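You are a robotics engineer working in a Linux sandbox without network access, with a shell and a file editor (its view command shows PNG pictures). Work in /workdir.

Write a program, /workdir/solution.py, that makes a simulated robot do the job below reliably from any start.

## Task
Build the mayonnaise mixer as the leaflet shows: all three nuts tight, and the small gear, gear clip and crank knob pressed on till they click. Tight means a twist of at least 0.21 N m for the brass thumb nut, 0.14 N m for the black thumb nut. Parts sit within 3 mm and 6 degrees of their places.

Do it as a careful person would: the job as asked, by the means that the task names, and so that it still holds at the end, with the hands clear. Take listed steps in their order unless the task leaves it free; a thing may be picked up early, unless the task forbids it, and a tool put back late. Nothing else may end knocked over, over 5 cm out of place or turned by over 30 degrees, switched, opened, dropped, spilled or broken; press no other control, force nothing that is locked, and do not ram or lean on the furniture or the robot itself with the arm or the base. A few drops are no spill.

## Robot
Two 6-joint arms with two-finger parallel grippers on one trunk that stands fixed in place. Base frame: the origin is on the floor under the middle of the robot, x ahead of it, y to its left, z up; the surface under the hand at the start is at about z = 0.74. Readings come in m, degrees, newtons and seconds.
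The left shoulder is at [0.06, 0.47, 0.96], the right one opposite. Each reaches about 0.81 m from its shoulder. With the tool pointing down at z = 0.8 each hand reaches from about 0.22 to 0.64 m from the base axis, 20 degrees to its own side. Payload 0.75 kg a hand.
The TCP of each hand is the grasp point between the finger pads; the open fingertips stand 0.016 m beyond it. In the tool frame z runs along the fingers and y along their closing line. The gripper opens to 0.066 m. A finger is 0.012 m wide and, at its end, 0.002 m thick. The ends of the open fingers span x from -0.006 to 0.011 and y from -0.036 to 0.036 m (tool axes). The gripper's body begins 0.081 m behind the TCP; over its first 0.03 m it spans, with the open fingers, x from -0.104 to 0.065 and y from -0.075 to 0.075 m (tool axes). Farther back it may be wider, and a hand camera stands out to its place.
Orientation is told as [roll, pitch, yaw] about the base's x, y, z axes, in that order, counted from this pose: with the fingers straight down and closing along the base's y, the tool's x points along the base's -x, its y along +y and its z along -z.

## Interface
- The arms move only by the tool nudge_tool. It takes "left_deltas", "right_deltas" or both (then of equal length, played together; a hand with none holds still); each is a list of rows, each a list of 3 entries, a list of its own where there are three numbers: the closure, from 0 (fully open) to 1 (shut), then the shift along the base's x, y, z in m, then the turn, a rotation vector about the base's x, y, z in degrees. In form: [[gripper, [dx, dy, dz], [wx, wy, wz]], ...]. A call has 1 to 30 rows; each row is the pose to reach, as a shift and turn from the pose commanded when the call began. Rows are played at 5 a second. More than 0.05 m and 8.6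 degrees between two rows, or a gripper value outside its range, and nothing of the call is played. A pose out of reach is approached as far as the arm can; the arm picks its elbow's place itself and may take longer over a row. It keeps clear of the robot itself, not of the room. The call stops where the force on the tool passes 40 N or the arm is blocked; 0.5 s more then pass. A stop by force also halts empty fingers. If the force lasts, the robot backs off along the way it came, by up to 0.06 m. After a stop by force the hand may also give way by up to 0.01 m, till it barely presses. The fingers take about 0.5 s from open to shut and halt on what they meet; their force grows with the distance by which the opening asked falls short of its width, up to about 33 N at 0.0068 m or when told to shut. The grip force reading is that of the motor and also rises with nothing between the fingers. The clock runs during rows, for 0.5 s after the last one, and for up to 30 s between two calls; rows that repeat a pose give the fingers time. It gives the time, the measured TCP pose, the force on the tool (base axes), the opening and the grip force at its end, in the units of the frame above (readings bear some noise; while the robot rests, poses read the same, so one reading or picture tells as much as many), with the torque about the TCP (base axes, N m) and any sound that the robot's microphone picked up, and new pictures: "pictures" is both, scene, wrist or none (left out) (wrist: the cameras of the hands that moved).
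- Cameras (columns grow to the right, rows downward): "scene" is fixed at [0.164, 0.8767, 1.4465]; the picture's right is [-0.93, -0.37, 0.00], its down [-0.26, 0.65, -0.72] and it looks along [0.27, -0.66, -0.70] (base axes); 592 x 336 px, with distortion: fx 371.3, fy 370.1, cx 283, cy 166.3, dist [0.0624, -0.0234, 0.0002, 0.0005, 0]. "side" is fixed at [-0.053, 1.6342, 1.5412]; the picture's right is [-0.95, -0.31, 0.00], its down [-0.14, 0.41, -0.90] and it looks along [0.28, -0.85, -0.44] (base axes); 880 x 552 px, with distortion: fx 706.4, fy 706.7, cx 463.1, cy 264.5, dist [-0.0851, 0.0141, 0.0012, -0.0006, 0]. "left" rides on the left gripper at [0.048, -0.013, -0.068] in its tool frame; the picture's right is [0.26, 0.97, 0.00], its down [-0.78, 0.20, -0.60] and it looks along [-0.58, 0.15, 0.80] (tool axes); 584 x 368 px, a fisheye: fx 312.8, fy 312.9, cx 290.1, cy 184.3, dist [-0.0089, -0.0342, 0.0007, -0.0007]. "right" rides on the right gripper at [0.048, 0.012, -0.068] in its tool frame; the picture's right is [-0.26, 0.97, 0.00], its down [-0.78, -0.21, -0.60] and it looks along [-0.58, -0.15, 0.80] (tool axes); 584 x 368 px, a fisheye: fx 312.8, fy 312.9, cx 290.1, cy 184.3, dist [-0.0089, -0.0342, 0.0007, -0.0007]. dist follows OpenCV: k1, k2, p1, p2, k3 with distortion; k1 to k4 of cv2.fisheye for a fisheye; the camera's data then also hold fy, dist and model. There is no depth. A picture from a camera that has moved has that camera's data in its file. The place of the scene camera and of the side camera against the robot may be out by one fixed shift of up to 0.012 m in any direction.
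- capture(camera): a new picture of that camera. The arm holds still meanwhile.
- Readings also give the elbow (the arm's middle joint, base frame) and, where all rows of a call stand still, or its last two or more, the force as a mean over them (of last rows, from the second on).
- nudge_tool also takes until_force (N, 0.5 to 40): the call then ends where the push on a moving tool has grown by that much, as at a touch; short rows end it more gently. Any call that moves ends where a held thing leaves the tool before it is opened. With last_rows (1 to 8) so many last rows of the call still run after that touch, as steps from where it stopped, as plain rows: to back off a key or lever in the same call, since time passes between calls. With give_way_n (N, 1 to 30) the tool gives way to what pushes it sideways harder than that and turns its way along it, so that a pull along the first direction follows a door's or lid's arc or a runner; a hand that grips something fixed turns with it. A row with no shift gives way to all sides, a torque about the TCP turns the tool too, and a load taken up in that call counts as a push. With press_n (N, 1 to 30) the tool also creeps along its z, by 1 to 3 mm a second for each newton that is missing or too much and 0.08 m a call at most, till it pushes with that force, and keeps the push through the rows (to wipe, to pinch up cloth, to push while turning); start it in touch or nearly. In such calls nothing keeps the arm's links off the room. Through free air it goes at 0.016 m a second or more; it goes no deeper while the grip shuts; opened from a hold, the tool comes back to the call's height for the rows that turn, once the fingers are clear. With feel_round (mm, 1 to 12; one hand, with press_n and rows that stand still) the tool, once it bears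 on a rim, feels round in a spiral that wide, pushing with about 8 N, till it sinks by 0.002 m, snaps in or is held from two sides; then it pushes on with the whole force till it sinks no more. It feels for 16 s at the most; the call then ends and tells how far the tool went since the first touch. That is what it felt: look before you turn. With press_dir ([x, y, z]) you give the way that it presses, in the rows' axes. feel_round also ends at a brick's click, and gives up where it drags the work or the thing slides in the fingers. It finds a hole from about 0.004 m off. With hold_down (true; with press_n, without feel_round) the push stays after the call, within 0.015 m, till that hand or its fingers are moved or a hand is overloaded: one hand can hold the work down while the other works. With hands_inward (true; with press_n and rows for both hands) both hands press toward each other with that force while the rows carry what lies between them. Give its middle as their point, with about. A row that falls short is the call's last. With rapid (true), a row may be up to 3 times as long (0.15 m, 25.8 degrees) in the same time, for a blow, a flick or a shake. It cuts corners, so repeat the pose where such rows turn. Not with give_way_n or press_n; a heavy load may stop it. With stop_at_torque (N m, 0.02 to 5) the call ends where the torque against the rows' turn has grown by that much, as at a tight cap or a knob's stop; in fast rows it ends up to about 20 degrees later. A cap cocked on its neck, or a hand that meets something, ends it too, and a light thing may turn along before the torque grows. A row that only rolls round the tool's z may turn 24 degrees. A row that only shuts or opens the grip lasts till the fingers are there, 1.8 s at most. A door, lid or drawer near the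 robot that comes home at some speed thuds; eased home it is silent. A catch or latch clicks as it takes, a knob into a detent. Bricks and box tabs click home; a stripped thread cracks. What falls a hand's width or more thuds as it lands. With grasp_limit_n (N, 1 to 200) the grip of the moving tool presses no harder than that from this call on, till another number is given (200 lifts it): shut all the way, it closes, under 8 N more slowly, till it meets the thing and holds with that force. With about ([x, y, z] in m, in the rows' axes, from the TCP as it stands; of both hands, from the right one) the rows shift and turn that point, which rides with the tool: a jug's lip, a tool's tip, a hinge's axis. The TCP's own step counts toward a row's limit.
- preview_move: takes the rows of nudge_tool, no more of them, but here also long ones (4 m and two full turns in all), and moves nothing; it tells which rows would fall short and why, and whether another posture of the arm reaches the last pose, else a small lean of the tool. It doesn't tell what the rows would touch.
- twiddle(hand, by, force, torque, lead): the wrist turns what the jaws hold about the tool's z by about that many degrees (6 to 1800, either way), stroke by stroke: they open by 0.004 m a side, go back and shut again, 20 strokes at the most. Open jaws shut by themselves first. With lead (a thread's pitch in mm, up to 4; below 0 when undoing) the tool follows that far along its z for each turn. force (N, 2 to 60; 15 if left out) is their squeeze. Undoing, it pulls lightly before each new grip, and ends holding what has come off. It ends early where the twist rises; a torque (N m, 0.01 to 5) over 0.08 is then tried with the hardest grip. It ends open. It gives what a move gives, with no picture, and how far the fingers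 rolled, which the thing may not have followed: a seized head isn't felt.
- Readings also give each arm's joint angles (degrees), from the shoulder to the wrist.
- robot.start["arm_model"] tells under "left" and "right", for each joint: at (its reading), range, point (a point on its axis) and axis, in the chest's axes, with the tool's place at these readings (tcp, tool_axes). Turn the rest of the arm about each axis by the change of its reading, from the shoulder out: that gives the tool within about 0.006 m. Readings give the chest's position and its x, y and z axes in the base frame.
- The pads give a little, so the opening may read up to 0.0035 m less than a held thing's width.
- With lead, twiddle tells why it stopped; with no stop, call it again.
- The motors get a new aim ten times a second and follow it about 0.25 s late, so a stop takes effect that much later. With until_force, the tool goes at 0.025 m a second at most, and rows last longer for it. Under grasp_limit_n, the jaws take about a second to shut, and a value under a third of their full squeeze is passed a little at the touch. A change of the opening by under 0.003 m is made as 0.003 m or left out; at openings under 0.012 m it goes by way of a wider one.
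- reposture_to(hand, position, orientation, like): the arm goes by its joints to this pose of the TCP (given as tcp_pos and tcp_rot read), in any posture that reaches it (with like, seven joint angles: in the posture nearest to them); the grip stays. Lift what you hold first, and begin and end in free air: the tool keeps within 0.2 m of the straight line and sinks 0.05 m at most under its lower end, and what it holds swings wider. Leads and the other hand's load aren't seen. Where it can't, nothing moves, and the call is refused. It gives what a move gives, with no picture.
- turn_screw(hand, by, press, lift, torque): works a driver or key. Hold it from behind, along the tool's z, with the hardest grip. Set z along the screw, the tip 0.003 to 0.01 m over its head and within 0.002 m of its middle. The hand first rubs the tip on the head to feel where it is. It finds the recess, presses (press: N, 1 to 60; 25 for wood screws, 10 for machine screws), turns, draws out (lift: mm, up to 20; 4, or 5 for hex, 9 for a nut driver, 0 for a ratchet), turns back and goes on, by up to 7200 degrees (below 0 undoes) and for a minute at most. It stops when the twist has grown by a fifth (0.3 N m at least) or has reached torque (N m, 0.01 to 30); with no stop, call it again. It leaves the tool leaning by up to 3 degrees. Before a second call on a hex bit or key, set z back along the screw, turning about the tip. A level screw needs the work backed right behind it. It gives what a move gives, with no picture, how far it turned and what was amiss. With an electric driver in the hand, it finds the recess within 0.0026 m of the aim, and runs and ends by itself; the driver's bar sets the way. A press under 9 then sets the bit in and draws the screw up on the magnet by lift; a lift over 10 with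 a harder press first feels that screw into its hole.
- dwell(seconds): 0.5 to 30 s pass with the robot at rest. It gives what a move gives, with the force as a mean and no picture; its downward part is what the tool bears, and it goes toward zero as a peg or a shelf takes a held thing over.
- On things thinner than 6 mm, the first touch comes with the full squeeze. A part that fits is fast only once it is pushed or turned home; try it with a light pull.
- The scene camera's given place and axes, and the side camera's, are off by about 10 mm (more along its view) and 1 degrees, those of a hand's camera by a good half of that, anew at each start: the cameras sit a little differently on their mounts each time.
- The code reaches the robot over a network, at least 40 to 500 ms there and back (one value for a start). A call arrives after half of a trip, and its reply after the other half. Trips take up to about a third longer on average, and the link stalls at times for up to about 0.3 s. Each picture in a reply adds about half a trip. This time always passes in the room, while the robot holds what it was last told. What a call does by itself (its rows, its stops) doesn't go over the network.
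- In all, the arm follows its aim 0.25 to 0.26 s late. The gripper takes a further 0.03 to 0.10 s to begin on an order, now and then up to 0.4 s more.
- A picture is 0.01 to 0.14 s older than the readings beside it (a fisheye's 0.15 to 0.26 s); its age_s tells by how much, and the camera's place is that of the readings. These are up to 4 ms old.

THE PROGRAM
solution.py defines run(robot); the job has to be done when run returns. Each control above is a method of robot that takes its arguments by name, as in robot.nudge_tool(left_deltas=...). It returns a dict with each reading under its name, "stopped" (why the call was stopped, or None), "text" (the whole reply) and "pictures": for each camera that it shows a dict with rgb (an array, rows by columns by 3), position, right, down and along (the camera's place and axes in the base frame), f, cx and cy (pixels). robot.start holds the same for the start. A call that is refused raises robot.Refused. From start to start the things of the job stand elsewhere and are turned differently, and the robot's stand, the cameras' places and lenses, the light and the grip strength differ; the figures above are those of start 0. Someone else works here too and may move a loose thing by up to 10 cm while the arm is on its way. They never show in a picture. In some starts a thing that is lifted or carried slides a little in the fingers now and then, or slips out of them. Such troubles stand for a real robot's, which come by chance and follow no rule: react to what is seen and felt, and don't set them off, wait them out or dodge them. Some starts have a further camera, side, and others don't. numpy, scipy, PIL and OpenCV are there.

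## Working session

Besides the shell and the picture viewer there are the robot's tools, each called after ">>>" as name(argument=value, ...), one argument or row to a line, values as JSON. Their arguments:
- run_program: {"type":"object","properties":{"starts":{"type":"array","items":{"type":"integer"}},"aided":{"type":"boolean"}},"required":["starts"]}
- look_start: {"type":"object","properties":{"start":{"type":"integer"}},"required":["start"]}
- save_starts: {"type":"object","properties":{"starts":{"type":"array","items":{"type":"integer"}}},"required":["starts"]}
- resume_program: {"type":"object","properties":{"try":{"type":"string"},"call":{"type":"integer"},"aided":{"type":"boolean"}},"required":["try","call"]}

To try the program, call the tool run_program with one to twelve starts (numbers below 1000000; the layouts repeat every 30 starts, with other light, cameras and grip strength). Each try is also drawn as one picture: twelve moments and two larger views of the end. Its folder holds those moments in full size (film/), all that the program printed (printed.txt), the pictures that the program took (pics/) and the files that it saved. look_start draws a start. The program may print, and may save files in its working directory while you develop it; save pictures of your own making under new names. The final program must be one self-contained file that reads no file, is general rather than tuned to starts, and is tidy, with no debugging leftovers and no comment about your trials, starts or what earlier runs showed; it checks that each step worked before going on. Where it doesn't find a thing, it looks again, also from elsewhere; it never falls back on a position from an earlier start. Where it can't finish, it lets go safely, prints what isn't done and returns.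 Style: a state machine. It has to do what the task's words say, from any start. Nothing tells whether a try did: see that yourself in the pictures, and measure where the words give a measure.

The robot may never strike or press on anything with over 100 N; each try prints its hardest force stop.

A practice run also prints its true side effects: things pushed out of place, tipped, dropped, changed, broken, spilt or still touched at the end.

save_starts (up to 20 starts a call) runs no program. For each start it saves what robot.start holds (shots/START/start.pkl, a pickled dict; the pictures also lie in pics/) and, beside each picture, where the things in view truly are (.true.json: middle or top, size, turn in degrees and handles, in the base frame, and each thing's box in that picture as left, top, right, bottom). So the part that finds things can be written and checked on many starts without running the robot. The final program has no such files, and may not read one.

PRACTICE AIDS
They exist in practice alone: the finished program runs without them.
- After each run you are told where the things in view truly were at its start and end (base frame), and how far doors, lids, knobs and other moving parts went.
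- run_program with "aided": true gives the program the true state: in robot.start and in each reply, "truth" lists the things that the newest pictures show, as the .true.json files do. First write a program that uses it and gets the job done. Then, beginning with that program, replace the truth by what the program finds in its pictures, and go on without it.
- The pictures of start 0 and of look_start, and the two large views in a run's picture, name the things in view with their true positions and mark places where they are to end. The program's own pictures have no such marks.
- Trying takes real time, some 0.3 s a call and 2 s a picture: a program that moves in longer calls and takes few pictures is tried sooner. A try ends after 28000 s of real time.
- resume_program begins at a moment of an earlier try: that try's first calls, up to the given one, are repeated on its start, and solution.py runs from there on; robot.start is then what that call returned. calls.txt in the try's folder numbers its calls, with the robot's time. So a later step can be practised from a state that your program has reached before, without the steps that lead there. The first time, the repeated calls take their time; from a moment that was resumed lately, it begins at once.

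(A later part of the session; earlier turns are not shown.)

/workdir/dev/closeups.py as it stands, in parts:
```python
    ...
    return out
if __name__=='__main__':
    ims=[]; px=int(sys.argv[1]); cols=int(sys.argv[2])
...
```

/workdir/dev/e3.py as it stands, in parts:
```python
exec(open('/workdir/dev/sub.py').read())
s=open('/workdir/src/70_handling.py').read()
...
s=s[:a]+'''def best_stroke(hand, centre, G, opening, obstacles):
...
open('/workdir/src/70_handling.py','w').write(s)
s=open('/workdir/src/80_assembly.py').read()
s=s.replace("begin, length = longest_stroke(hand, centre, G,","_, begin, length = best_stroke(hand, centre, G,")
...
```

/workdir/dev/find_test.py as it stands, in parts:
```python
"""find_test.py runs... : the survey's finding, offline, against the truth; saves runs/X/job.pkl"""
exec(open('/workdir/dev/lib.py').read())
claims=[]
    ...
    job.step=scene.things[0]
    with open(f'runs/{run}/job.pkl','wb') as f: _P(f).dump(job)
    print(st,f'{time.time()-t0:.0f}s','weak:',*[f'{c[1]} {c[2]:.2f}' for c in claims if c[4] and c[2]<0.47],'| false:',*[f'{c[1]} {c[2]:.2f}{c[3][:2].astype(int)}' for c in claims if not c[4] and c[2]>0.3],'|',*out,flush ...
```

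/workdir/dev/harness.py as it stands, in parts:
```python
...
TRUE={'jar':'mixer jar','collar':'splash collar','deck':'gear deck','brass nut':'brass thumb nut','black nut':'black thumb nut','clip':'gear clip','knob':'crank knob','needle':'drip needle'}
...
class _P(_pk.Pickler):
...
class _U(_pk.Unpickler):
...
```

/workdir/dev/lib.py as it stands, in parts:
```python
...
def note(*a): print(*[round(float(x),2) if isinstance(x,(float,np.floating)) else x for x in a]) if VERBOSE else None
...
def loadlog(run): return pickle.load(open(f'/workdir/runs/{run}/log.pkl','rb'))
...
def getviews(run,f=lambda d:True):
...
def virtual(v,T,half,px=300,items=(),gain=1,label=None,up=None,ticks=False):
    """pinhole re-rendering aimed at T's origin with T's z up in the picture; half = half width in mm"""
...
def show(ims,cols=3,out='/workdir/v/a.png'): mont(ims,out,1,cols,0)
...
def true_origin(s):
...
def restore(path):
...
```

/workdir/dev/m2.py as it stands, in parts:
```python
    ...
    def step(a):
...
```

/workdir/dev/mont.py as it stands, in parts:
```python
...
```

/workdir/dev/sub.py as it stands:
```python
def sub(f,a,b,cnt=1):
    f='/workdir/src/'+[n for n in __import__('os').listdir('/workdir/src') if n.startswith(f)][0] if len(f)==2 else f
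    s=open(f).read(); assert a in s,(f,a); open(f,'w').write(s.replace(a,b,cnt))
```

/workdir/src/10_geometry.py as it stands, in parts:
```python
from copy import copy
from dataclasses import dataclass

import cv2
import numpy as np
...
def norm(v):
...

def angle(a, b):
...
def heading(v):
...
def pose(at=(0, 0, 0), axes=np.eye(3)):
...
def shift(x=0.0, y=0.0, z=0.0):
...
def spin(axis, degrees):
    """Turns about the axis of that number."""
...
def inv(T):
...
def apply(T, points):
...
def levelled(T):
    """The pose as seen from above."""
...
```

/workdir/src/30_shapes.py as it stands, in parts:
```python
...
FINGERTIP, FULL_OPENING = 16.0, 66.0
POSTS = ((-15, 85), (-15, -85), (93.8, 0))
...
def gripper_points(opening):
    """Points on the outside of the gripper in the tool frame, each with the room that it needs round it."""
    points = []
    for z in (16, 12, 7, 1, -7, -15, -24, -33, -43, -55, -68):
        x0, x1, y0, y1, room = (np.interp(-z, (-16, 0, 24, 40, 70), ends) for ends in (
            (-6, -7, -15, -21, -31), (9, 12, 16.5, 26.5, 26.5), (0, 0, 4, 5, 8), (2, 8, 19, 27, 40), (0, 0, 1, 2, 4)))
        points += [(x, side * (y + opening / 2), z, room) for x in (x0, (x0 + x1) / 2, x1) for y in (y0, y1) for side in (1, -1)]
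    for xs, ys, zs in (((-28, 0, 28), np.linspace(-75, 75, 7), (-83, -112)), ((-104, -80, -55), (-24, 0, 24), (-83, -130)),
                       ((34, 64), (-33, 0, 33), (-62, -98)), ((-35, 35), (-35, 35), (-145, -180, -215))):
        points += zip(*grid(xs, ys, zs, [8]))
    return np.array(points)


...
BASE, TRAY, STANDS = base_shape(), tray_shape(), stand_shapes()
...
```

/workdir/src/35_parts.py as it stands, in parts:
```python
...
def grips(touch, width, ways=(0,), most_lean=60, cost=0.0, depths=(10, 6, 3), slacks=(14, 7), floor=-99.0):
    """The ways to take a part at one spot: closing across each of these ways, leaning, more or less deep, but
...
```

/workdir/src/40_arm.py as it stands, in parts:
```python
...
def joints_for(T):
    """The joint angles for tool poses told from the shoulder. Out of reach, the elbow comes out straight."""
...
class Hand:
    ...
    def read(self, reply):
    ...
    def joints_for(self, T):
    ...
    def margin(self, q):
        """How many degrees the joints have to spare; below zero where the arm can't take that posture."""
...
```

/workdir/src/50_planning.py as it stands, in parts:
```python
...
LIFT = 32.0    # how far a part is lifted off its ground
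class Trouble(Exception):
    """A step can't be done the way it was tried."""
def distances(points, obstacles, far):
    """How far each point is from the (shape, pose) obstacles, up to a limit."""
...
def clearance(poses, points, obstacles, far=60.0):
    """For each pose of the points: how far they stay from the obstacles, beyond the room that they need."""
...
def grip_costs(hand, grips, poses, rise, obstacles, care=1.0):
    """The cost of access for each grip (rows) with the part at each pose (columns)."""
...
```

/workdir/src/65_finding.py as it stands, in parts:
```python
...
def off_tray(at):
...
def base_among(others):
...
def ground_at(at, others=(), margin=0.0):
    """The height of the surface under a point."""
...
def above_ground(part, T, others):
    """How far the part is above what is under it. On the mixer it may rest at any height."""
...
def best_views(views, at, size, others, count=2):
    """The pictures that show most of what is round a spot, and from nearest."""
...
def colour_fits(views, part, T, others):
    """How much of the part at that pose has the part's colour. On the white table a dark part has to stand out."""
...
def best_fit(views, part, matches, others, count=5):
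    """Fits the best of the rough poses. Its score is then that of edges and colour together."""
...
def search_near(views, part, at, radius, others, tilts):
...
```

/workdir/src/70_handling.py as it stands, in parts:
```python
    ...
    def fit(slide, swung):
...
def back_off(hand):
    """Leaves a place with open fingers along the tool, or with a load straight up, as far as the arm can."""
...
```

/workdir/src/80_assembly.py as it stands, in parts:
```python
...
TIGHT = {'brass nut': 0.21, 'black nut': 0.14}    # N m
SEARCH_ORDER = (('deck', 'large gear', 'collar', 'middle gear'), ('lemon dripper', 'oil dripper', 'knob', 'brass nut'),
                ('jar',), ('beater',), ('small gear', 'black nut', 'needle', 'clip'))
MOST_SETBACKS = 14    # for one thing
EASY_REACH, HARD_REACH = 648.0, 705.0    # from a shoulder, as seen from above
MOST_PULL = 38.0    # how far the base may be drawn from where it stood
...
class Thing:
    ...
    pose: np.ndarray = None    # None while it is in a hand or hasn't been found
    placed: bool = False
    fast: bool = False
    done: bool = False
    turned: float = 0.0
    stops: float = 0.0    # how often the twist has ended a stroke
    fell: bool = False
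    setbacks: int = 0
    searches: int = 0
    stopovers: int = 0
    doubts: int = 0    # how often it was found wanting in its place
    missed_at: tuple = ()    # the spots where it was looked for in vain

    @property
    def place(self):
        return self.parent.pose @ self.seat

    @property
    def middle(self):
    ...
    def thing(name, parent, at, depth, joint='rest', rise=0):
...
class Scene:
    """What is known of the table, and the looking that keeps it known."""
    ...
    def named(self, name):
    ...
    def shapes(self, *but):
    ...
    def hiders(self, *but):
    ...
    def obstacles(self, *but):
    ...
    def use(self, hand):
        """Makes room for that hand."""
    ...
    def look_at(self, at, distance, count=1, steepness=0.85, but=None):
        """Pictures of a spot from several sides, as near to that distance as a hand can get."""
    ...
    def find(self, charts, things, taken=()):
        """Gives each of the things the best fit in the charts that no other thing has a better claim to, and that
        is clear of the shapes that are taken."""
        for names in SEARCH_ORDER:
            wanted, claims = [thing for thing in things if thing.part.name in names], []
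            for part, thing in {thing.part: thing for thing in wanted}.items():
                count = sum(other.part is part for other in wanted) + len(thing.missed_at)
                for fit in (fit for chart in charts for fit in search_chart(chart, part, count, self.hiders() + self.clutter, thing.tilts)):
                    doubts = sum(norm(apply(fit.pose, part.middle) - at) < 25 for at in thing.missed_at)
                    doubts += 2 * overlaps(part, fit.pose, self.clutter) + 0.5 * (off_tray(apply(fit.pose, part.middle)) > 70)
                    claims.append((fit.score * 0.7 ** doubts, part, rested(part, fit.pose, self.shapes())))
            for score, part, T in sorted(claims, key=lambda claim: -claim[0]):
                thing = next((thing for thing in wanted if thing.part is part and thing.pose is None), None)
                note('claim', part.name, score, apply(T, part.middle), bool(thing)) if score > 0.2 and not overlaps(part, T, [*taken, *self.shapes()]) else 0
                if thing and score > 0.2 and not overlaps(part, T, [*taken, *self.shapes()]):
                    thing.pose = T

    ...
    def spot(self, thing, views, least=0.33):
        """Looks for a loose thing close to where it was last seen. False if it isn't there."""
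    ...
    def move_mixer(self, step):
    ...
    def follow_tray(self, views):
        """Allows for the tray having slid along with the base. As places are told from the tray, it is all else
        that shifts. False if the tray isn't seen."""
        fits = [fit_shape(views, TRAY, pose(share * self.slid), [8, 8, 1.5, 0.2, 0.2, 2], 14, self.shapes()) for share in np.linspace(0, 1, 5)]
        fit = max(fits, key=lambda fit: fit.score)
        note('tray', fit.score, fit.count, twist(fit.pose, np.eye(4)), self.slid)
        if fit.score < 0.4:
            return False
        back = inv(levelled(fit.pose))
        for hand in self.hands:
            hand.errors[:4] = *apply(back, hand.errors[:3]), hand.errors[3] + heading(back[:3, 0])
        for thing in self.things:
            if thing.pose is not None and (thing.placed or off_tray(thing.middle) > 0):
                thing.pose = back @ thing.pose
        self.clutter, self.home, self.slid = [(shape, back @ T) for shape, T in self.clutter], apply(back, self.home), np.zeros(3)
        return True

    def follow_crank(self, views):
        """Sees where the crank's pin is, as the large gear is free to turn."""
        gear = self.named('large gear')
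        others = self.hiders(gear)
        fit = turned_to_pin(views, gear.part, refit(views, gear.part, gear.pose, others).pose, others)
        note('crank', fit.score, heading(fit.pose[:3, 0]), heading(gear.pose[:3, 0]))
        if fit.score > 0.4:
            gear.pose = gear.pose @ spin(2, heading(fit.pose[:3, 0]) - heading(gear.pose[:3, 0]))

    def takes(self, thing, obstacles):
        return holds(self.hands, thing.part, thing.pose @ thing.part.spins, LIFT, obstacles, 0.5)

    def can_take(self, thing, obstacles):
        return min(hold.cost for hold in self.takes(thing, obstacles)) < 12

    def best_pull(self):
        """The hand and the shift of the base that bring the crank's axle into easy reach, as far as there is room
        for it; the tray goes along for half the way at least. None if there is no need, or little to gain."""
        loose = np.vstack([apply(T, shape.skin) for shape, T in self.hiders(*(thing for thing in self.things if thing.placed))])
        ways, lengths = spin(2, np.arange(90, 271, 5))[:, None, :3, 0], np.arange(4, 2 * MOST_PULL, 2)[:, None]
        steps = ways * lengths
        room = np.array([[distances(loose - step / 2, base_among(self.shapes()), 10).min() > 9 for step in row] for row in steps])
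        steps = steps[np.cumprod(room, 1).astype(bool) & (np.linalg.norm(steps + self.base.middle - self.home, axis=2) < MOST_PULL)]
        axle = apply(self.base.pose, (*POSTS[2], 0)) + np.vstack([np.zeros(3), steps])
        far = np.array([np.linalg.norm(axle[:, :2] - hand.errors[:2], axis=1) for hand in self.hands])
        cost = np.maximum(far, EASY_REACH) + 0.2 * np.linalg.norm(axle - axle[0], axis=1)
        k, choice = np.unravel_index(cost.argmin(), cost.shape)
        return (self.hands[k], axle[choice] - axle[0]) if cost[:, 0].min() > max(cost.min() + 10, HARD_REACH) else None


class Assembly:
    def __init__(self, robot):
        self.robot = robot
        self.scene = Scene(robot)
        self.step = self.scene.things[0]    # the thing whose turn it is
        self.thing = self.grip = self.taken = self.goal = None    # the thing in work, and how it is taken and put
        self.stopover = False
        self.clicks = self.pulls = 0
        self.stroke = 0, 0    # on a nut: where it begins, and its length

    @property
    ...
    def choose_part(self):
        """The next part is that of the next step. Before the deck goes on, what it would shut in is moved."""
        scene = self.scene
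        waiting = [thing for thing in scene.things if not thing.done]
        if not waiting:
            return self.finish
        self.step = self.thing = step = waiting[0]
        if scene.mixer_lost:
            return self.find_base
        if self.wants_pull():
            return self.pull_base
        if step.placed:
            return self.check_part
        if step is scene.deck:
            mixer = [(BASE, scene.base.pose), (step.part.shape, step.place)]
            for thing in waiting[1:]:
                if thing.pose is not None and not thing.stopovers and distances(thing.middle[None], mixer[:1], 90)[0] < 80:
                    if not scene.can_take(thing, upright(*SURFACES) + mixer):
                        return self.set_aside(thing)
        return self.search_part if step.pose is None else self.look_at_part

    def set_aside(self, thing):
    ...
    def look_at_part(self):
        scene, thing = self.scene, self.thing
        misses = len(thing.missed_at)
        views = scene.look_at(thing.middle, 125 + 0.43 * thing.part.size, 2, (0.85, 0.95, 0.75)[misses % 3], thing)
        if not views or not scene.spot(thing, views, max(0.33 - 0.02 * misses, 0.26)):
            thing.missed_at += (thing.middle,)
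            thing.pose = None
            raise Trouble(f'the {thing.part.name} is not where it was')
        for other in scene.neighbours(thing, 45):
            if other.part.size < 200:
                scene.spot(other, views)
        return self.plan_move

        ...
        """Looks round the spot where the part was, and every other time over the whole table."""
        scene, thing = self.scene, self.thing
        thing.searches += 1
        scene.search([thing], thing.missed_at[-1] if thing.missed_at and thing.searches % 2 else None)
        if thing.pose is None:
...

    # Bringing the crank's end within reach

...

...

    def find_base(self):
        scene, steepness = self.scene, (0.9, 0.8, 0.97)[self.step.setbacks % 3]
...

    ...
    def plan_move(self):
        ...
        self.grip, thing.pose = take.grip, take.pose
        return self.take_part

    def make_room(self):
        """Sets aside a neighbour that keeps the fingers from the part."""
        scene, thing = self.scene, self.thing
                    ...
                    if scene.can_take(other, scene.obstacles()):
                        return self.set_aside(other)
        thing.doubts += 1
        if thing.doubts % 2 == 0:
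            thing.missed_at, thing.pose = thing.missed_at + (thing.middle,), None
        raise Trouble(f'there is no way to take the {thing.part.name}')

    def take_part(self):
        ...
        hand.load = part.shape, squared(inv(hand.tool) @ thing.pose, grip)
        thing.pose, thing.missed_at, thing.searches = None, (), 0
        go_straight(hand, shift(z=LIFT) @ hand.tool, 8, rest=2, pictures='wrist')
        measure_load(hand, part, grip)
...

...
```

View /workdir/v/a.png

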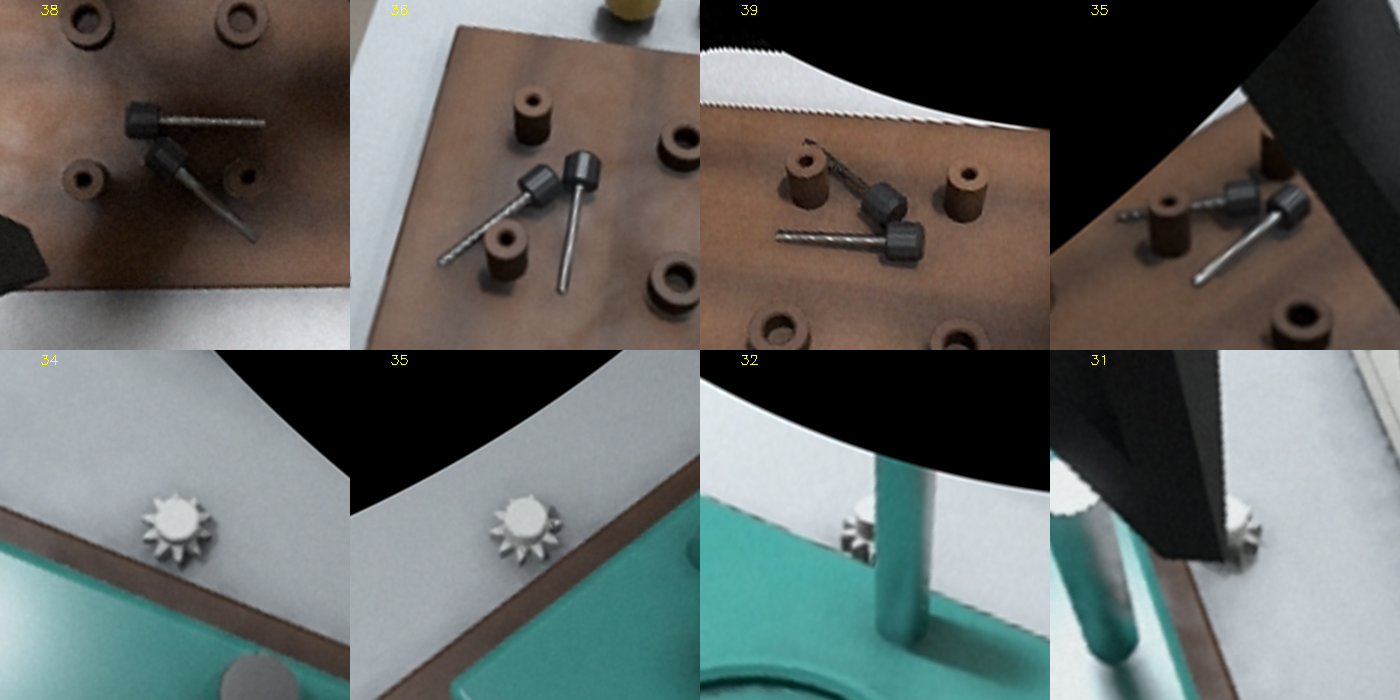

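```bash
cd /workdir; export OMP_NUM_THREADS=1 OPENBLAS_NUM_THREADS=1; cat > /tmp/e.py <<'EOF'
exec(open('/workdir/dev/sub.py').read())
sub('80','''        is clear of the shapes that are taken."""
        for names in SEARCH_ORDER:
            wanted, claims = [thing for thing in things if thing.part.name in names], []''','''        is clear of the shapes that are taken. A weak fit has to wait for a second search, among fewer spots."""
        for names, least in product(SEARCH_ORDER, (0.4, 0.2)):
            wanted, claims = [thing for thing in things if thing.part.name in names and thing.pose is None], []''')
sub('80','''bool(thing)) if score > 0.2 and not''','''bool(thing)) if score > least and not''')
sub('80','''if thing and score > 0.2 and not''','''if thing and score > least and not''')
sub('10','''from dataclasses import dataclass
''','''from dataclasses import dataclass
from itertools import product
''')
EOF
python3 /tmp/e.py; python3 dev/find_test.py 024_start51
cat > dev/t2.py <<'EOF'
exec(open('/workdir/dev/lib.py').read())
job=restore('runs/024_start51/job.pkl'); sc=job.scene; th=sc.named('small gear'); print(th.middle)
part=th.part; h=sc.hands[1]
for label,obs in (('start',sc.obstacles()),):
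  for touch,width,floor in (((0,0,17.5),16.8,11.3),((0,0,18.5),16.8,10.5),((0,0,7.5),28.8,1.3)):
    gs=grips(touch,width,range(0,36,6),84,depths=(6,3),slacks=(16,8),floor=floor)
    c=grip_costs(h,gs,th.pose@part.spins,LIFT,obs,0.5)
    print(touch,sorted({abs(g.lean) for g in gs}))
    for k in np.argsort(c.min(1))[:5]:
        g=gs[k]; T=(th.pose@part.spins)[c[k].argmin()]@g.pose
        print('  ',round(c[k].min(),1),g.lean,g.opening,heading(T[:3,2]).round(),h.joints_for(T).round())
# reach only
gs=grips((0,0,17.5),16.8,range(0,36,6),84,depths=(6,),slacks=(8,))
tools=(th.pose@part.spins)@np.array([g.pose for g in gs])[:,None]; tools=tools.reshape(-1,4,4); lean=np.repeat([g.lean for g in gs],10)
ok=h.margin(h.joints_for(tools))>0
for L in sorted(set(np.abs(lean))):
    m=ok&(np.abs(lean)==L)
    if m.any():
        fr=np.min([clearance(tools[m]@shift(z=-b),gripper_points(25),sc.obstacles(th),14.) for b in (0,10,24,42)],0)
        print(L,np.ptp(heading(tools[m][:,:3,2])),heading(tools[m][:,:3,2]).min().round(),heading(tools[m][:,:3,2]).max().round(),fr.max().round(1),heading(tools[m][fr.argmax(),:3,2]).round())
EOF
python3 dev/t2.py
```

```text
51 113s weak: | false: |
[149.84  41.37  -4.39]
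(0, 0, 17.5) [0, 10, 20, 28, 36, 44]
   inf 0 32.8 -175.0 [29. 78. 11.  0. 91.  5.]
   inf 0 24.8 -175.0 [29. 78. 11.  0. 91.  5.]
   inf 0 32.8 -175.0 [29. 78. 11.  0. 91. -1.]
   inf 0 24.8 -175.0 [29. 78. 11.  0. 91. -1.]
   inf 0 32.8 -176.0 [29. 78. 11.  0. 91. -7.]
(0, 0, 18.5) [0, 10, 20, 28, 36, 44, 52, 60, 68, 76, 84]
   inf 0 32.8 -175.0 [29. 78. 11.  0. 91.  5.]
   inf 0 24.8 -175.0 [29. 78. 11.  0. 91.  5.]
   inf 0 32.8 -175.0 [29. 78. 11.  0. 91. -1.]
   inf 0 24.8 -175.0 [29. 78. 11.  0. 91. -1.]
   inf 0 32.8 -176.0 [29. 78. 11.  0. 91. -7.]
(0, 0, 7.5) [0, 10, 20, 28, 36, 44]
   inf 0 44.8 -175.0 [29. 79. 11.  0. 90.  5.]
   inf 0 36.8 -175.0 [29. 79. 11.  0. 90.  5.]
   inf 0 44.8 -175.0 [29. 79. 11.  0. 90. -1.]
   inf 0 36.8 -175.0 [29. 79. 11.  0. 90. -1.]
   inf 0 44.8 -176.0 [29. 79. 11.  0. 90. -7.]
20 84.00000000000043 -12.0 72.0 -5.7 48.0
28 102.00000000000036 -24.0 78.0 -3.9 -24.0
36 108.00000000000027 -24.0 84.0 -6.2 -24.0
44 108.00000000000018 -24.0 84.0 -10.7 6.0
52 108.00000000000014 -24.0 84.0 -14.7 84.0
60 102.0000000000001 -24.0 78.0 -20.6 6.0
68 90.00000000000007 -18.0 72.0 -33.5 6.0
76 78.00000000000004 -12.0 66.0 -45.7 6.0
84 54.000000000000014 0.0 54.0 -57.1 6.0
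```

```bash
cd /workdir; export OMP_NUM_THREADS=1 OPENBLAS_NUM_THREADS=1; cat > dev/t2.py <<'EOF'
exec(open('/workdir/dev/lib.py').read())
job=restore('runs/024_start51/job.pkl'); sc=job.scene; th=sc.named('small gear'); print(th.middle, [(apply(T,s.skin).min(0).round(),apply(T,s.skin).max(0).round()) for s,T in sc.clutter])
part=th.part; h=sc.hands[1]; print(h.errors)
obs=sc.obstacles(th)
names=['table','tray','plate']+['clutter']*len(sc.clutter)+['stand']*len(STANDS)+[t.part.name for t in sc.things if t is not th]
rows=[]
for L in (-44,-36,-28,-24,-20,-16,16,20,24,28,36,44):
  for way in range(0,360,6):
    T=pose(th.middle*(1,1,0))@shift(z=-12+17.5)@spin(2,way)@spin(1,180+L)@shift(x=-1.5,z=3-FINGERTIP)
    q=h.joints_for(np.array([T,T@shift(z=-42),shift(z=32)@T])); m=h.margin(q).min()
    if m>-6:
        pts=gripper_points(25)
        fr=np.array([[clearance((T@shift(z=-b))[None],pts,[o],14.)[0] for o in obs] for b in (0,10,24,42)])
        b,o=np.unravel_index(fr.argmin(),fr.shape)
        Tb=T@shift(z=-(0,10,24,42)[b]); d=distances(apply(Tb,pts[:,:3]),[obs[o]],14)-pts[:,3]
        rows.append((round(fr.min(),1),L,round(heading(T[:3,2])),round(m,1),q[0,2].round(),names[o],b,pts[d.argmin()].round().tolist()))
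for r in sorted(rows,reverse=True)[:30]: print(r)
EOF
python3 dev/t2.py; cat /tmp/find1.txt | tail -n +10
```

```text
[149.84  41.37  -4.39] [(array([ 196., -238.,  -15.]), array([417., 202., 251.])), (array([-85., 528., -12.]), array([100., 713.,  52.]))]
[-408.12 -267.87  208.31    0.15   -0.12    0.29   -0.37   -1.31    4.94    8.74    4.03    5.62   -0.06    0.12   -0.8 ]
(np.float64(-0.9), 24, -30, np.float64(-4.1), np.float64(31.0), 'jar', np.int64(2), [-104.0, -24.0, -83.0, 8.0])
(np.float64(-1.0), -16, 24, np.float64(3.8), np.float64(44.0), 'base', np.int64(3), [34.0, 0.0, -62.0, 8.0])
(np.float64(-1.8), 16, 48, np.float64(3.5), np.float64(44.0), 'base', np.int64(2), [-30.0, -20.0, -68.0, 4.0])
(np.float64(-1.8), -24, -30, np.float64(-4.7), np.float64(29.0), 'base', np.int64(0), [0.0, -75.0, -83.0, 8.0])
(np.float64(-1.9), -16, 48, np.float64(2.7), np.float64(42.0), 'base', np.int64(3), [34.0, 0.0, -62.0, 8.0])
(np.float64(-2.5), -28, -30, np.float64(-2.6), np.float64(35.0), 'base', np.int64(0), [-28.0, -75.0, -83.0, 8.0])
(np.float64(-2.8), 16, 30, np.float64(-3.8), np.float64(46.0), 'base', np.int64(0), [-55.0, 0.0, -83.0, 8.0])
(np.float64(-3.4), 16, 42, np.float64(4.2), np.float64(45.0), 'base', np.int64(0), [-55.0, 0.0, -83.0, 8.0])
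(np.float64(-3.5), 36, -30, np.float64(-0.5), np.float64(42.0), 'base', np.int64(0), [28.0, 75.0, -83.0, 8.0])
(np.float64(-3.6), -28, -24, np.float64(1.1), np.float64(42.0), 'base', np.int64(0), [-2.0, -52.0, -68.0, 4.0])
(np.float64(-4.0), 28, -30, np.float64(-2.3), np.float64(36.0), 'base', np.int64(0), [28.0, 75.0, -83.0, 8.0])
(np.float64(-4.3), -16, 54, np.float64(1.8), np.float64(40.0), 'base', np.int64(1), [28.0, 25.0, -83.0, 8.0])
(np.float64(-4.6), -36, -30, np.float64(-0.6), np.float64(42.0), 'base', np.int64(0), [-28.0, -75.0, -83.0, 8.0])
(np.float64(-4.8), 16, -18, np.float64(-3.8), np.float64(29.0), 'base', np.int64(1), [0.0, 50.0, -83.0, 8.0])
(np.float64(-4.9), -16, -18, np.float64(-4.9), np.float64(27.0), 'base', np.int64(0), [26.0, -52.0, -68.0, 4.0])
(np.float64(-5.2), 24, 6, np.float64(9.0), np.float64(57.0), 'base', np.int64(3), [-22.0, 41.0, -43.0, 2.0])
(np.float64(-5.2), -16, 18, np.float64(3.5), np.float64(44.0), 'base', np.int64(3), [34.0, -33.0, -62.0, 8.0])
(np.float64(-5.2), -20, 48, np.float64(6.4), np.float64(50.0), 'base', np.int64(2), [28.0, 25.0, -83.0, 8.0])
(np.float64(-5.6), 16, 36, np.float64(3.6), np.float64(46.0), 'base', np.int64(0), [-55.0, 0.0, -83.0, 8.0])
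(np.float64(-5.6), -24, -24, np.float64(-0.8), np.float64(37.0), 'base', np.int64(0), [0.0, -50.0, -83.0, 8.0])
(np.float64(-5.8), 20, 48, np.float64(7.0), np.float64(52.0), 'base', np.int64(2), [-30.0, -20.0, -68.0, 4.0])
(np.float64(-5.9), 24, 66, np.float64(5.9), np.float64(51.0), 'base', np.int64(0), [-28.0, -25.0, -83.0, 8.0])
(np.float64(-6.0), -36, -24, np.float64(3.1), np.float64(49.0), 'base', np.int64(0), [-28.0, -50.0, -83.0, 8.0])
(np.float64(-6.1), 20, -24, np.float64(-2.9), np.float64(32.0), 'base', np.int64(0), [0.0, 50.0, -83.0, 8.0])
(np.float64(-6.1), 16, 6, np.float64(3.0), np.float64(43.0), 'base', np.int64(1), [-28.0, 25.0, -83.0, 8.0])
(np.float64(-6.1), -20, 24, np.float64(7.5), np.float64(53.0), 'base', np.int64(2), [28.0, -25.0, -83.0, 8.0])
(np.float64(-6.1), -20, -24, np.float64(-3.6), np.float64(30.0), 'base', np.int64(1), [0.0, -50.0, -83.0, 8.0])
(np.float64(-6.4), 24, 48, np.float64(9.6), np.float64(58.0), 'base', np.int64(3), [-26.0, -19.0, -55.0, 3.0])
(np.float64(-6.4), 20, 6, np.float64(6.4), np.float64(51.0), 'base', np.int64(0), [-28.0, 25.0, -83.0, 8.0])
(np.float64(-6.6), 24, -24, np.float64(-0.3), np.float64(38.0), 'base', np.int64(2), [-104.0, 24.0, -130.0, 8.0])
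60 76s weak: | false: needle 0.35[-118  -69] clip 0.31[-166 -344] |
61 89s weak: | false: needle 0.36[ 59 190] needle 0.33[-125  -52] |
```

```bash
cd /workdir; cat /tmp/find1.txt | tail -n +10; cat > /tmp/e.py <<'EOF'
exec(open('/workdir/dev/sub.py').read())
s=open('/workdir/src/80_assembly.py').read()
a=s.index('    def best_pull(self):'); b=s.index('class Assembly:')
s=s[:a]+'''    def pull_steps(self):
        """The shifts of the base that there is room for, beginning with none. The tray goes along for half the way at least."""
        loose = np.vstack([apply(T, shape.skin) for shape, T in self.hiders(*(thing for thing in self.things if thing.placed))])
        steps = spin(2, np.arange(90, 271, 5))[:, None, :3, 0] * np.arange(4, 2 * MOST_PULL, 2)[:, None]
        gap = min(distances(loose, base_among(self.shapes()), 10).min() - 1, 9)
        room = np.array([[distances(loose - step / 2, base_among(self.shapes()), 10).min() > gap for step in row] for row in steps])
        near_home = np.linalg.norm(steps + self.base.middle - self.home, axis=2) < MOST_PULL
        return np.vstack([np.zeros(3), steps[np.cumprod(room, 1).astype(bool) & near_home]])

    def pull_for_crank(self):
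        """The shift of the base that brings the crank's axle into easy reach. None if there is no need, or little to gain."""
        steps = self.pull_steps()
        axle = apply(self.base.pose, (*POSTS[2], 0)) + steps
        far = np.min([np.linalg.norm(axle[:, :2] - hand.errors[:2], axis=1) for hand in self.hands], 0)
        cost = np.maximum(far, EASY_REACH) + 0.2 * np.linalg.norm(steps, axis=1)
        return steps[cost.argmin()] if cost[0] > max(cost.min() + 10, HARD_REACH) else None

    def pull_from(self, thing):
        """The shift of the base that leaves most room round a thing beside the tray. None if that is of no use."""
        steps = self.pull_steps()
        posts = apply(self.base.pose, [(*at, 0) for at in POSTS]) + steps[:, None]
        room = np.linalg.norm((posts - thing.middle)[..., :2], axis=2).min(1)
        return steps[room.argmax()] if off_tray(thing.middle) > 0 and room[0] < min(room.max() - 10, 120) else None


'''+s[b:]
a=s.index('    # Bringing the crank\'s end within reach'); b=s.index('    def find_base(self):')
s=s[:a]+'''    # Shifting the base, where the hands lack reach or room

    def wants_pull(self, thing=None):
        """Whether to draw the base away from that thing, or else to bring the crank's end within reach."""
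        if self.pulls > 3 or not (thing or self.step.part.name in ('large gear', 'black nut')):
            return False
        self.pull = self.scene.pull_from(thing) if thing else self.scene.pull_for_crank()
        return self.pull is not None

    def pull_base(self):
        """Draws the base a little nearer by one of its posts."""
        scene, base, grips = self.scene, self.scene.base, self.scene.base.part.grips
        self.pulls += 1
        ends = (base.pose, scene.obstacles()), (pose(self.pull) @ base.pose, scene.obstacles(*(thing for thing in scene.things if thing.placed)))
        costs = np.array([sum(grip_costs(hand, grips, T[None], 0, obstacles, 0.5)[:, 0] for T, obstacles in ends) for hand in scene.hands])
        costs += [grip.cost + angle((grip.touch - base.part.middle) * (1, 1, 0), self.pull) / 25 for grip in grips]
        k, choice = np.unravel_index(costs.argmin(), costs.shape)
        hand, grip = scene.hands[k], grips[choice]
        note('pull', hand.name, self.pull, costs.min(), grip.touch, grip.lean, heading(grip.pose[:3, 2]))
        if np.isfinite(costs.min()):
            self.thing, self.grip = base, grip
            scene.use(hand)
            seen = grasp(hand, base.part, grip, base.pose, scene.obstacles(), scene.hiders(base))
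            scene.slid, scene.mixer_lost = drag(hand, apply(inv(hand.tool) @ seen, grip.touch), self.pull), True
            scene.move_mixer(pose(scene.slid))
            work_fingers(hand, grip.opening)
            back_off(hand)
        return self.choose_part

'''+s[b:]
open('/workdir/src/80_assembly.py','w').write(s)
sub('80','''        self.clicks = self.pulls = 0
''','''        self.clicks = self.pulls = 0
        self.pull = None    # the shift that the base is to make
''')
sub('80','''        """Sets aside a neighbour that keeps the fingers from the part."""''','''        """Sets aside a neighbour that keeps the fingers from the part, or draws the base away from it."""''')
sub('80','''                        return self.set_aside(other)
        thing.doubts += 1''','''                        return self.set_aside(other)
        if self.wants_pull(thing):
            thing.stopovers = 0
            return self.pull_base
        thing.doubts += 1''')
sub('80','''        """Allows for the tray having slid along with the base. As places are told from the tray, it is all else
        that shifts. False if the tray isn't seen."""''','''        """Allows for the tray having slid along with the base. False if it isn't seen."""''')
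sub('80','''        if fit.score < 0.4:
            return False
        back = inv(levelled(fit.pose))
        for hand''','''        if fit.score > 0.4:
            self.move_tray(levelled(fit.pose))
        return fit.score > 0.4

    def move_tray(self, step):
        """As places are told from the tray, it is all else that shifts."""
        back = inv(step)
        for hand''')
sub('80','''apply(back, self.home), np.zeros(3)
        return True
''','''apply(back, self.home), np.zeros(3)
''')
sub('30','''((34, 64), (-33, 0, 33), (-62, -98))''','''((34, 49, 64), (-33, -11, 11, 33), (-62, -98))''')
EOF
python3 /tmp/e.py
cat > dev/plan_test.py <<'EOF'
"""plan_test.py runs... : plans every step offline from runs/X/job.pkl (survey poses, set on the ground)"""
exec(open('/workdir/dev/lib.py').read())
VERBOSE=False
Scene.use=lambda s,h: setattr(s,'hand',h)
def grasp(hand,part,grip,T,*a): global GR; GR=f'{hand.name[0]}{grip.lean}'; return T
def drag(hand,point,step): return step
work_fingers=back_off=lambda *a,**k: None
def load(run):
    job=restore(f'runs/{run}/job.pkl'); scene=job.scene; job.pulls=0
    for th in scene.things[1:]:
        th.stopovers=th.searches=th.doubts=0
        if th.pose is None: print('MISSING',th.part.name); th.pose=th.place; th.placed=th.done=True
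        elif above_ground(th.part,th.pose,scene.shapes())<0: th.pose=shift(z=-above_ground(th.part,th.pose,scene.shapes()))@th.pose
    return job
def play(job,until=None):
    scene=job.scene; state=job.choose_part; s=''; worst=0
    for k in range(200):
        t1=time.time(); name=state.__name__; th=job.thing
        if name=='finish' or until and until(job,name): break
        try:
            if name=='look_at_part': state=job.plan_move
            elif name=='find_base':
                s+=f' PULL:{GR}{scene.slid[:2].astype(int)}'; scene.move_tray(pose(0.9*scene.slid)); scene.mixer_lost=False; state=job.choose_part
            elif name=='take_part':
                s+=f' {th.part.name.replace(" ","")[:6]}:{scene.hand.name[0]}{job.grip.lean}'+f'S{job.grip.touch[2]:.0f}'*(job.grip.width<3.5); th.pose=job.goal; state=job.choose_part
                if job.stopover: th.stopovers+=th is job.step; s+=f'>({angle(th.pose[:3,2],Z):.0f})'+'!'*(th is not job.step)
                else:
                    th.placed=th.done=True; s+=f'@{heading(th.pose[:3,0]):.0f}'*(th.part.name=='large gear')
            else: state=state()
        except Trouble as e:
            s+=f' FAIL({e} {(th.missed_at[-1] if th.pose is None else th.middle).astype(int)})'; state=job.choose_part
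            if th is job.step: th.pose=th.place; th.placed=th.done=True
        worst=max(worst,time.time()-t1)
    return s,worst
if __name__=='__main__':
  for run in sys.argv[1:]:
    t0=time.time(); s,worst=play(load(run))
    print(run[-2:],f'{time.time()-t0:.0f}s/{worst:.0f}s',s,flush=True)
EOF
export OMP_NUM_THREADS=1 OPENBLAS_NUM_THREADS=1; python3 dev/plan_test.py 024_start51 025_start84 025_start97
```

```text
60 76s weak: | false: needle 0.35[-118  -69] clip 0.31[-166 -344] |
61 89s weak: | false: needle 0.36[ 59 190] needle 0.33[-125  -52] |
62 87s weak: | false: small gear 0.33[57 90] |
63 86s weak: | false: |
85 82s weak: small gear 0.41 | false: needle 0.44[ 127 -380] clip 0.34[ 237 -301] small gear 0.32[-98 401] needle 0.31[-123  -52] |
87 78s weak: large gear 0.45 brass nut 0.46 | false: black nut 0.49[ -79 -413] needle 0.36[ -98 -401] | brass nut off 2 tilt 12/0
51 10s/1s  jar:r-28 beater:r-10 collar:l0>(0) collar:r-20 PULL:r-44[-29 -20] smallg:r20>(0)! deck:r0 brassn:r0 brassn:r0 smallg:r10 middle:r-20 clip:r20 largeg:r0@0 blackn:r-20 knob:r-10 oildri:l-60 lemond:l-10>(0) lemond:r0 needle:l84S26>(83) needle:r44 needle:l-76>(83) needle:r44
84 4s/0s  jar:l-36 beater:l-44 collar:l-36 deck:r44 brassn:r-52 brassn:r-28 smallg:r-36 middle:r36 clip:r-44 PULL:r-52[-27 -23] largeg:r-52@0 blackn:r-52 knob:r-52 oildri:l68 lemond:l-44 needle:l-44 needle:l-52
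97 5s/1s  jar:l-28 beater:l-28 collar:l-28 deck:r36 brassn:l-20 brassn:r-20 smallg:r-36 middle:r-36 clip:l-36 PULL:l-52[-23  27] largeg:r-52@0 blackn:l-36 knob:l-68>(85) knob:l-52 oildri:l-20 lemond:l-28 needle:l-36 needle:l76
```

```bash
cd /workdir; export OMP_NUM_THREADS=1 OPENBLAS_NUM_THREADS=1; cat > dev/t2.py <<'EOF'
exec(open('/workdir/dev/lib.py').read())
for f in sorted(glob.glob('runs/0[012]*_start*/log.pkl')):
    run=f.split('/')[1]; st=int(run.split('start')[1])
    if int(run[:3])<8: continue
    log=loadlog(run); O=true_origin(st); last={}; 
    for c in log['calls']:
        r=c['rep']; tcps=np.array([r['left_tcp_pos'],r['right_tcp_pos']])*1000-O
        byname={}
        for t in r.get('truth',[]): byname.setdefault(t['name'],[]).append(t)
        for name,ts in byname.items():
            ps=[(np.array(t['centre'])*1000-O,t['tilt']) for t in ts]
            old=last.setdefault(name,[])
            two=name in('brass thumb nut','drip needle')
            for p,tilt in ps:
                if len(old)<1+two and all(norm(p-o[0])>5 for o in old): old.append([p,tilt,False]); continue
                o=min(old,key=lambda o:norm(p-o[0])); d=norm(p-o[0])
                near=np.linalg.norm(tcps-p,axis=1).min()<30 and min(r['left_opening'],r['right_opening'])<0.06
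                if d>12 and not o[2] and p[2]<60 and abs(p[2]-o[0][2])<16 and not near:
                    sh=np.array([[60,470],[60,-470]])-O[:2]
                    print(run,c['n'],name,o[0].round(),o[1],'->',p.round(),tilt,round(d),'reach',np.linalg.norm(sh-o[0][:2],axis=1).min().round(),np.linalg.norm(sh-p[:2],axis=1).min().round())
                if d>12: o[2]=True
                o[0],o[1]=p,tilt
EOF
python3 dev/t2.py 2>&1 | cut -c1-150
```

```text
Traceback (most recent call last):
  File "/workdir/dev/t2.py", line 7, in <module>
    r=c['rep']; tcps=np.array([r['left_tcp_pos'],r['right_tcp_pos']])*1000-O
                               ~^^^^^^^^^^^^^^^^
KeyError: 'left_tcp_pos'
```

```bash
cd /workdir; export OMP_NUM_THREADS=1 OPENBLAS_NUM_THREADS=1; sed -i "s/        r=c\['rep'\]; tcps=/        r=c['rep']\n        if 'left_tcp_pos' not in r: continue\n        tcps=/" dev/t2.py; python3 dev/t2.py 2>&1 | cut -c1-150
```

```text
008_start16 115 gear clip [-125.  -65.    7.] 0 -> [-136. -108.    7.] 0 44 reach 464.0 421.0
008_start22 13 crank knob [-131.   87.   11.] 85 -> [-123.  110.   11.] 85 24 reach 531.0 541.0
008_start3 142 brass thumb nut [-166. -328.    7.] 0 -> [ -71. -338.    7.] 0 96 reach 255.0 343.0
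020_start39 43 lemon dripper [-101.  396.   26.] 0 -> [-74. 304.  14.] 90 97 reach 379.0 459.0
020_start43 56 gear clip [-122.  -42.    7.] 0 -> [-113. -109.    7.] 0 68 reach 502.0 461.0
024_start50 330 middle gear [ 257. -271.   -7.] 0 -> [ 240. -174.   -7.] 0 98 reach 614.0 612.0
024_start54 139 drip needle [-26. 397.   6.] 83 -> [  3. 450.  -6.] 83 62 reach 485.0 508.0
024_start54 610 lemon dripper [-144.  300.   26.] 0 -> [-62. 300.  14.] 90 83 reach 400.0 475.0
024_start59 397 middle gear [  50. -320.    5.] 0 -> [  29. -249.    5.] 0 74 reach 458.0 450.0
024_start62 151 brass thumb nut [-166. -384.    7.] 0 -> [-109. -366.    7.] 0 60 reach 291.0 350.0
025_start84 42 mixer jar [ 85. 234.  37.] 0 -> [ 60. 302.  37.] 0 72 reach 636.0 590.0
025_start84 141 drip needle [-26. 397.   6.] 83 -> [-18. 417.  -5.] 83 24 reach 485.0 490.0
025_start97 92 splash collar [ 45. 318.   7.] 0 -> [ 56. 244.   7.] 0 75 reach 523.0 560.0
```

```bash
cd /workdir; export OMP_NUM_THREADS=1 OPENBLAS_NUM_THREADS=1; cat > /tmp/e.py <<'EOF'
exec(open('/workdir/dev/sub.py').read())
sub('80','''    searches: int = 0
''','''    searches: int = 0
    tries: int = 0    # how often it was to be taken from where it is
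''')
sub('80','''        misses = len(thing.missed_at)
        views = scene.look_at(thing.middle, 125 + 0.43 * thing.part.size, 2, (0.85, 0.95, 0.75)[misses % 3], thing)
        if not views or not scene.spot(thing, views, max(0.33 - 0.02 * misses, 0.26)):
            thing.missed_at += (thing.middle,)
            thing.pose = None
            raise''','''        misses, thing.tries = len(thing.missed_at), thing.tries + 1
        views = scene.look_at(thing.middle, 125 + 0.43 * thing.part.size, 2, (0.75, 0.85, 0.95)[(misses + thing.tries) % 3], thing)
        if thing.tries > 4 or not views or not scene.spot(thing, views, max(0.33 - 0.02 * misses, 0.26)):
            thing.missed_at, thing.pose, thing.tries = thing.missed_at + (thing.middle,), None, 0
            raise''')
sub('80','''        thing.doubts += 1
        if thing.doubts % 2 == 0:
            thing.missed_at, thing.pose = thing.missed_at + (thing.middle,), None
        raise Trouble(f'there is no way to take''','''        thing.tries += 1
        raise Trouble(f'there is no way to take''')
sub('80','''        thing.pose, thing.missed_at, thing.searches = None, (), 0
''','''        thing.pose, thing.missed_at, thing.searches, thing.tries = None, (), 0, 0
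''')
EOF
python3 /tmp/e.py
cat > dev/mc_test.py <<'EOF'
"""mc_test.py N runs... : the planner with each part moved at random just before it is taken"""
import io
_src=open('/workdir/dev/plan_test.py').read(); exec(_src[:_src.index("if __name__")])
rng=np.random.default_rng(int(sys.argv[2].split('start')[1]))
def clone(job):
    b=io.BytesIO(); _P(b).dump(job); b.seek(0); return _U(b).load()
def moved(sc,th):
    far0=min(norm(h.errors[:2]-th.middle[:2]) for h in sc.hands)
    for _ in range(200):
        step=rng.uniform(20,100)*spin(2,rng.uniform(0,360))[:3,0]
        tilt=angle(th.pose[:3,2],Z); tilt=min(th.part.rests,key=lambda t:abs(t-tilt)) if th.part.name!='needle' else 83
        if 'dripper' in th.part.name and rng.random()<0.7: tilt=90
        T=spin(2,heading(th.pose[:3,2] if tilt else th.pose[:3,0])+rng.uniform(-30,30))@spin(1,tilt)@pose(-th.part.middle); T=pose((th.middle+step)*(1,1,0))@T
        skin=apply(T,th.part.shape.skin); g=ground_at(skin)
        if np.ptp(g)>0 or np.abs(off_tray(skin)).min()<2: continue
        T=shift(z=g[0]-skin[:,2].min())@T; skin=apply(T,th.part.shape.skin); m=apply(T,th.part.middle)
        far=min(norm(h.errors[:2]-m[:2]) for h in sc.hands)
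        if far>max(far0,620) or far<240 or skin[:,0].min()<-200: continue
        if distances(np.vstack([skin,apply(T,th.part.core)]),sc.hiders(th)+sc.clutter,10).min()<5: continue
        if distances(np.vstack([apply(S,s.skin) for s,S in sc.hiders(th)]),[(th.part.shape,T)],10).min()<5: continue
        return T
for run in sys.argv[2:]:
    job=load(run); t0=time.time(); n=0
    for k in range(1,len(job.scene.things)):
        play(job,lambda j,name: j.step is j.scene.things[k] and name=='look_at_part' and j.thing is j.step)
        if job.scene.things[k].done or job.scene.things[k].part.name=='deck': continue
        for _ in range(int(sys.argv[1])):
            j=clone(job); th=j.scene.things[k]; T=moved(j.scene,th)
            if T is None: continue
            th.pose=T; n+=1
            s,_=play(j,lambda j,name: th.done)
            if 'FAIL' in s: print(' ',run[-2:],th.part.name,apply(T,th.part.middle).round(),round(angle(T[:3,2],Z)),round(heading(T[:3,2])),s,flush=True)
    print(run[-2:],n,f'{time.time()-t0:.0f}s',flush=True)
EOF
cat /tmp/find1.txt | tail -n +16; timeout 560 python3 dev/mc_test.py 4 024_start60 024_start61 024_start62 024_start63 024_start50 024_start54 024_start58 024_start59 024_start67 024_start85 024_start87
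```

```text
36 82s weak: | false: needle 0.46[-162  216] needle 0.44[ 62 182] needle 0.37[-162  280] small gear 0.36[-157  278] |
37 79s weak: | false: needle 0.44[-148  385] needle 0.34[-100  -72] | brass nut off 4 tilt 24/0
60 60 28s
61 60 21s
62 59 23s
63 60 25s
50 60 30s
54 60 19s
58 60 30s
59 60 24s
67 60 25s
85 60 25s
  87 needle [-183.  332.   -4.] 83 87  FAIL(there is no way to take the needle [-183  331   -3])
87 60 30s
```

```bash
cd /workdir; export OMP_NUM_THREADS=1 OPENBLAS_NUM_THREADS=1; cat > dev/slips.py <<'EOF'
exec(open('/workdir/dev/lib.py').read())
import re
for f in sorted(glob.glob('runs/0*_start*/log.pkl')):
    run=f.split('/')[1]; st=int(run.split('start')[1])
    if int(run[:3])<int(sys.argv[1]): continue
    log=loadlog(run); O=true_origin(st); lines=open(f'runs/{run}/log.txt').read().split('\n'); calls=log['calls']
    states=[(int(l[1:].split()[0]),l.split('STATE ')[1]) for l in lines if 'STATE ' in l]
    for i,c in enumerate(calls):
        r=c['rep']
        if 'left the' in str(r.get('stopped')):
            hand='left' if 'left_deltas' in c['kw'] else 'right'; st_=[s for n,s in states if n<c['n']][-1]; name=st_.split(' ',1)[1]
            after=[t for d in calls[i+1:i+8] for t in d['rep'].get('truth',[]) if t['name']==TRUE.get(name,name)][-2:]
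            print(run,c['n'],st_,'tcp',(np.array(r[hand+'_tcp_pos'])*1000-O).round(),'->',{(tuple((np.array(t['centre'])*1000-O).round().tolist()),t['tilt']) for t in after},r.get('heard',''))
EOF
python3 dev/slips.py 9; cat /tmp/find1.txt | tail -n +18; grep -c "STATE take_part" runs/02[145]*/log.txt | awk -F: '{s+=$2} END{print s}'
```

```text
38 76s weak: | false: needle 0.39[-117  -69] small gear 0.37[ 70 -35] needle 0.33[ 75 187] needle 0.30[-16 515] |
39 92s weak: | false: black nut 0.54[-115   16] black nut 0.43[-107 -408] | black nut off 437 tilt 13/0
40 87s weak: | false: needle 0.51[ 61 169] needle 0.43[-173  177] small gear 0.37[-131  433] |
41 86s weak: | false: needle 0.50[ 134 -266] needle 0.41[ 144 -296] black nut 0.39[ -91 -419] small gear 0.37[-164  303] needle 0.32[-167  299] needle 0.30[-105  -34] |
42 87s weak: | false: needle 0.35[ 50 248] |
300Traceback (most recent call last):
  File "/workdir/dev/slips.py", line 6, in <module>
    log=loadlog(run); O=true_origin(st); lines=open(f'runs/{run}/log.txt').read().split('\n'); calls=log['calls']
                                               ~~~~^^^^^^^^^^^^^^^^^^^^^^^
FileNotFoundError: [Errno 2] No such file or directory: 'runs/010_start3/log.txt'
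```

```bash
cd /workdir; export OMP_NUM_THREADS=1 OPENBLAS_NUM_THREADS=1; python3 dev/slips.py 17 2>&1 | cut -c1-220; cat > dev/t2.py <<'EOF'
exec(open('/workdir/dev/lib.py').read())
ims=[]
for run,at in (('020_start39',None),('024_start59',(-148,-413,0)),('024_start87',(-79,-413,0)),('020_start41',(-91,-419,0))):
    job=restore(f'runs/{run}/job.pkl'); sc=job.scene; th=sc.named('black nut'); part=th.part
    vs=getviews(run,lambda d:d['tag']=='survey' or isinstance(d['tag'],tuple) and d['tag'][0]=='survey')
    for v in vs: v.cast=[h for h in sc.hands if h.name==v.d['cam']][0].cast
    at=th.middle if at is None else np.array(at,float); oth=sc.hiders(th)
    f=best_fit(vs,part,search_near(vs,part,at,14,oth,(0,)),oth); print(run,f.score,f.count,f.pose[:3,3],angle(f.pose[:3,2],Z))
    for v in best_views(vs,at,20,oth,2):
        ims.append(virtual(v,pose(apply(f.pose,part.middle)),45,300,[(part.shape,f.pose)],label=v.n)); print(colour_fits([v],part,f.pose,oth))
show(ims,4)
EOF
python3 dev/t2.py
```

```text
017_start0 182 take_part brass nut tcp [  26. -416.   47.] -> set() 
021_start55 841 turn_nut black nut tcp [ 92.  -2. 167.] -> {((96.0, 0.0, 148.0), 0)} 
021_start55 965 turn_nut black nut tcp [ 94.  -5. 170.] -> {((96.0, 0.0, 148.0), 0)} 
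021_start56 302 turn_nut brass nut tcp [  -2. -104.  135.] -> {((-15.0, 86.0, 125.0), 0), ((-15.0, -84.0, 125.0), 0)} 
021_start56 328 turn_nut brass nut tcp [-24. -64. 135.] -> {((-15.0, 85.0, 125.0), 0), ((-15.0, -85.0, 125.0), 0)} 
021_start57 90 carry_part collar tcp [-45.  -6. 165.] -> {((162.0, 256.0, 2.0), 9)} 
024_start54 440 carry_part middle gear tcp [ 73. -50. 199.] -> {((76.0, -68.0, 23.0), 0)} thud
024_start58 94 take_part collar tcp [139. 352.  51.] -> {((94.0, 339.0, 7.0), 0)} 
024_start59 51 take_part jar tcp [ 40. 156.  92.] -> {((54.0, 194.0, 37.0), 0)} 
024_start62 134 take_part brass nut tcp [-158.  -96.   61.] -> {((-166.0, -384.0, 7.0), 0), ((-170.0, -94.0, 7.0), 0)} 
024_start62 166 carry_part brass nut tcp [ -27. -270.  144.] -> {((-78.0, -306.0, 14.0), 149), ((-170.0, -94.0, 7.0), 0)} 
024_start67 273 turn_nut brass nut tcp [-19.  82. 150.] -> {((-13.0, 84.0, 125.0), 0), ((-147.0, -412.0, -2.0), 24)} 
020_start39 0.5962012494435909 202 [ -49.32 -411.97  -10.33] 12.935061679364905
0.7594905472885255
0.6581793285753722
024_start59 0.5430554317868768 195 [-149.01 -411.33   -9.93] 15.540776169236564
0.7413031034691105
0.538658405618516
024_start87 0.4902209825811815 219 [ -79.52 -411.86  -10.79] 8.500999781268291
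0.5701116041291749
0.47939785373321314
020_start41 0.5743749725168746 210 [ -91.95 -416.2   -11.2 ] 7.793826792851176
0.8162210647407715
0.6343035128204682
```

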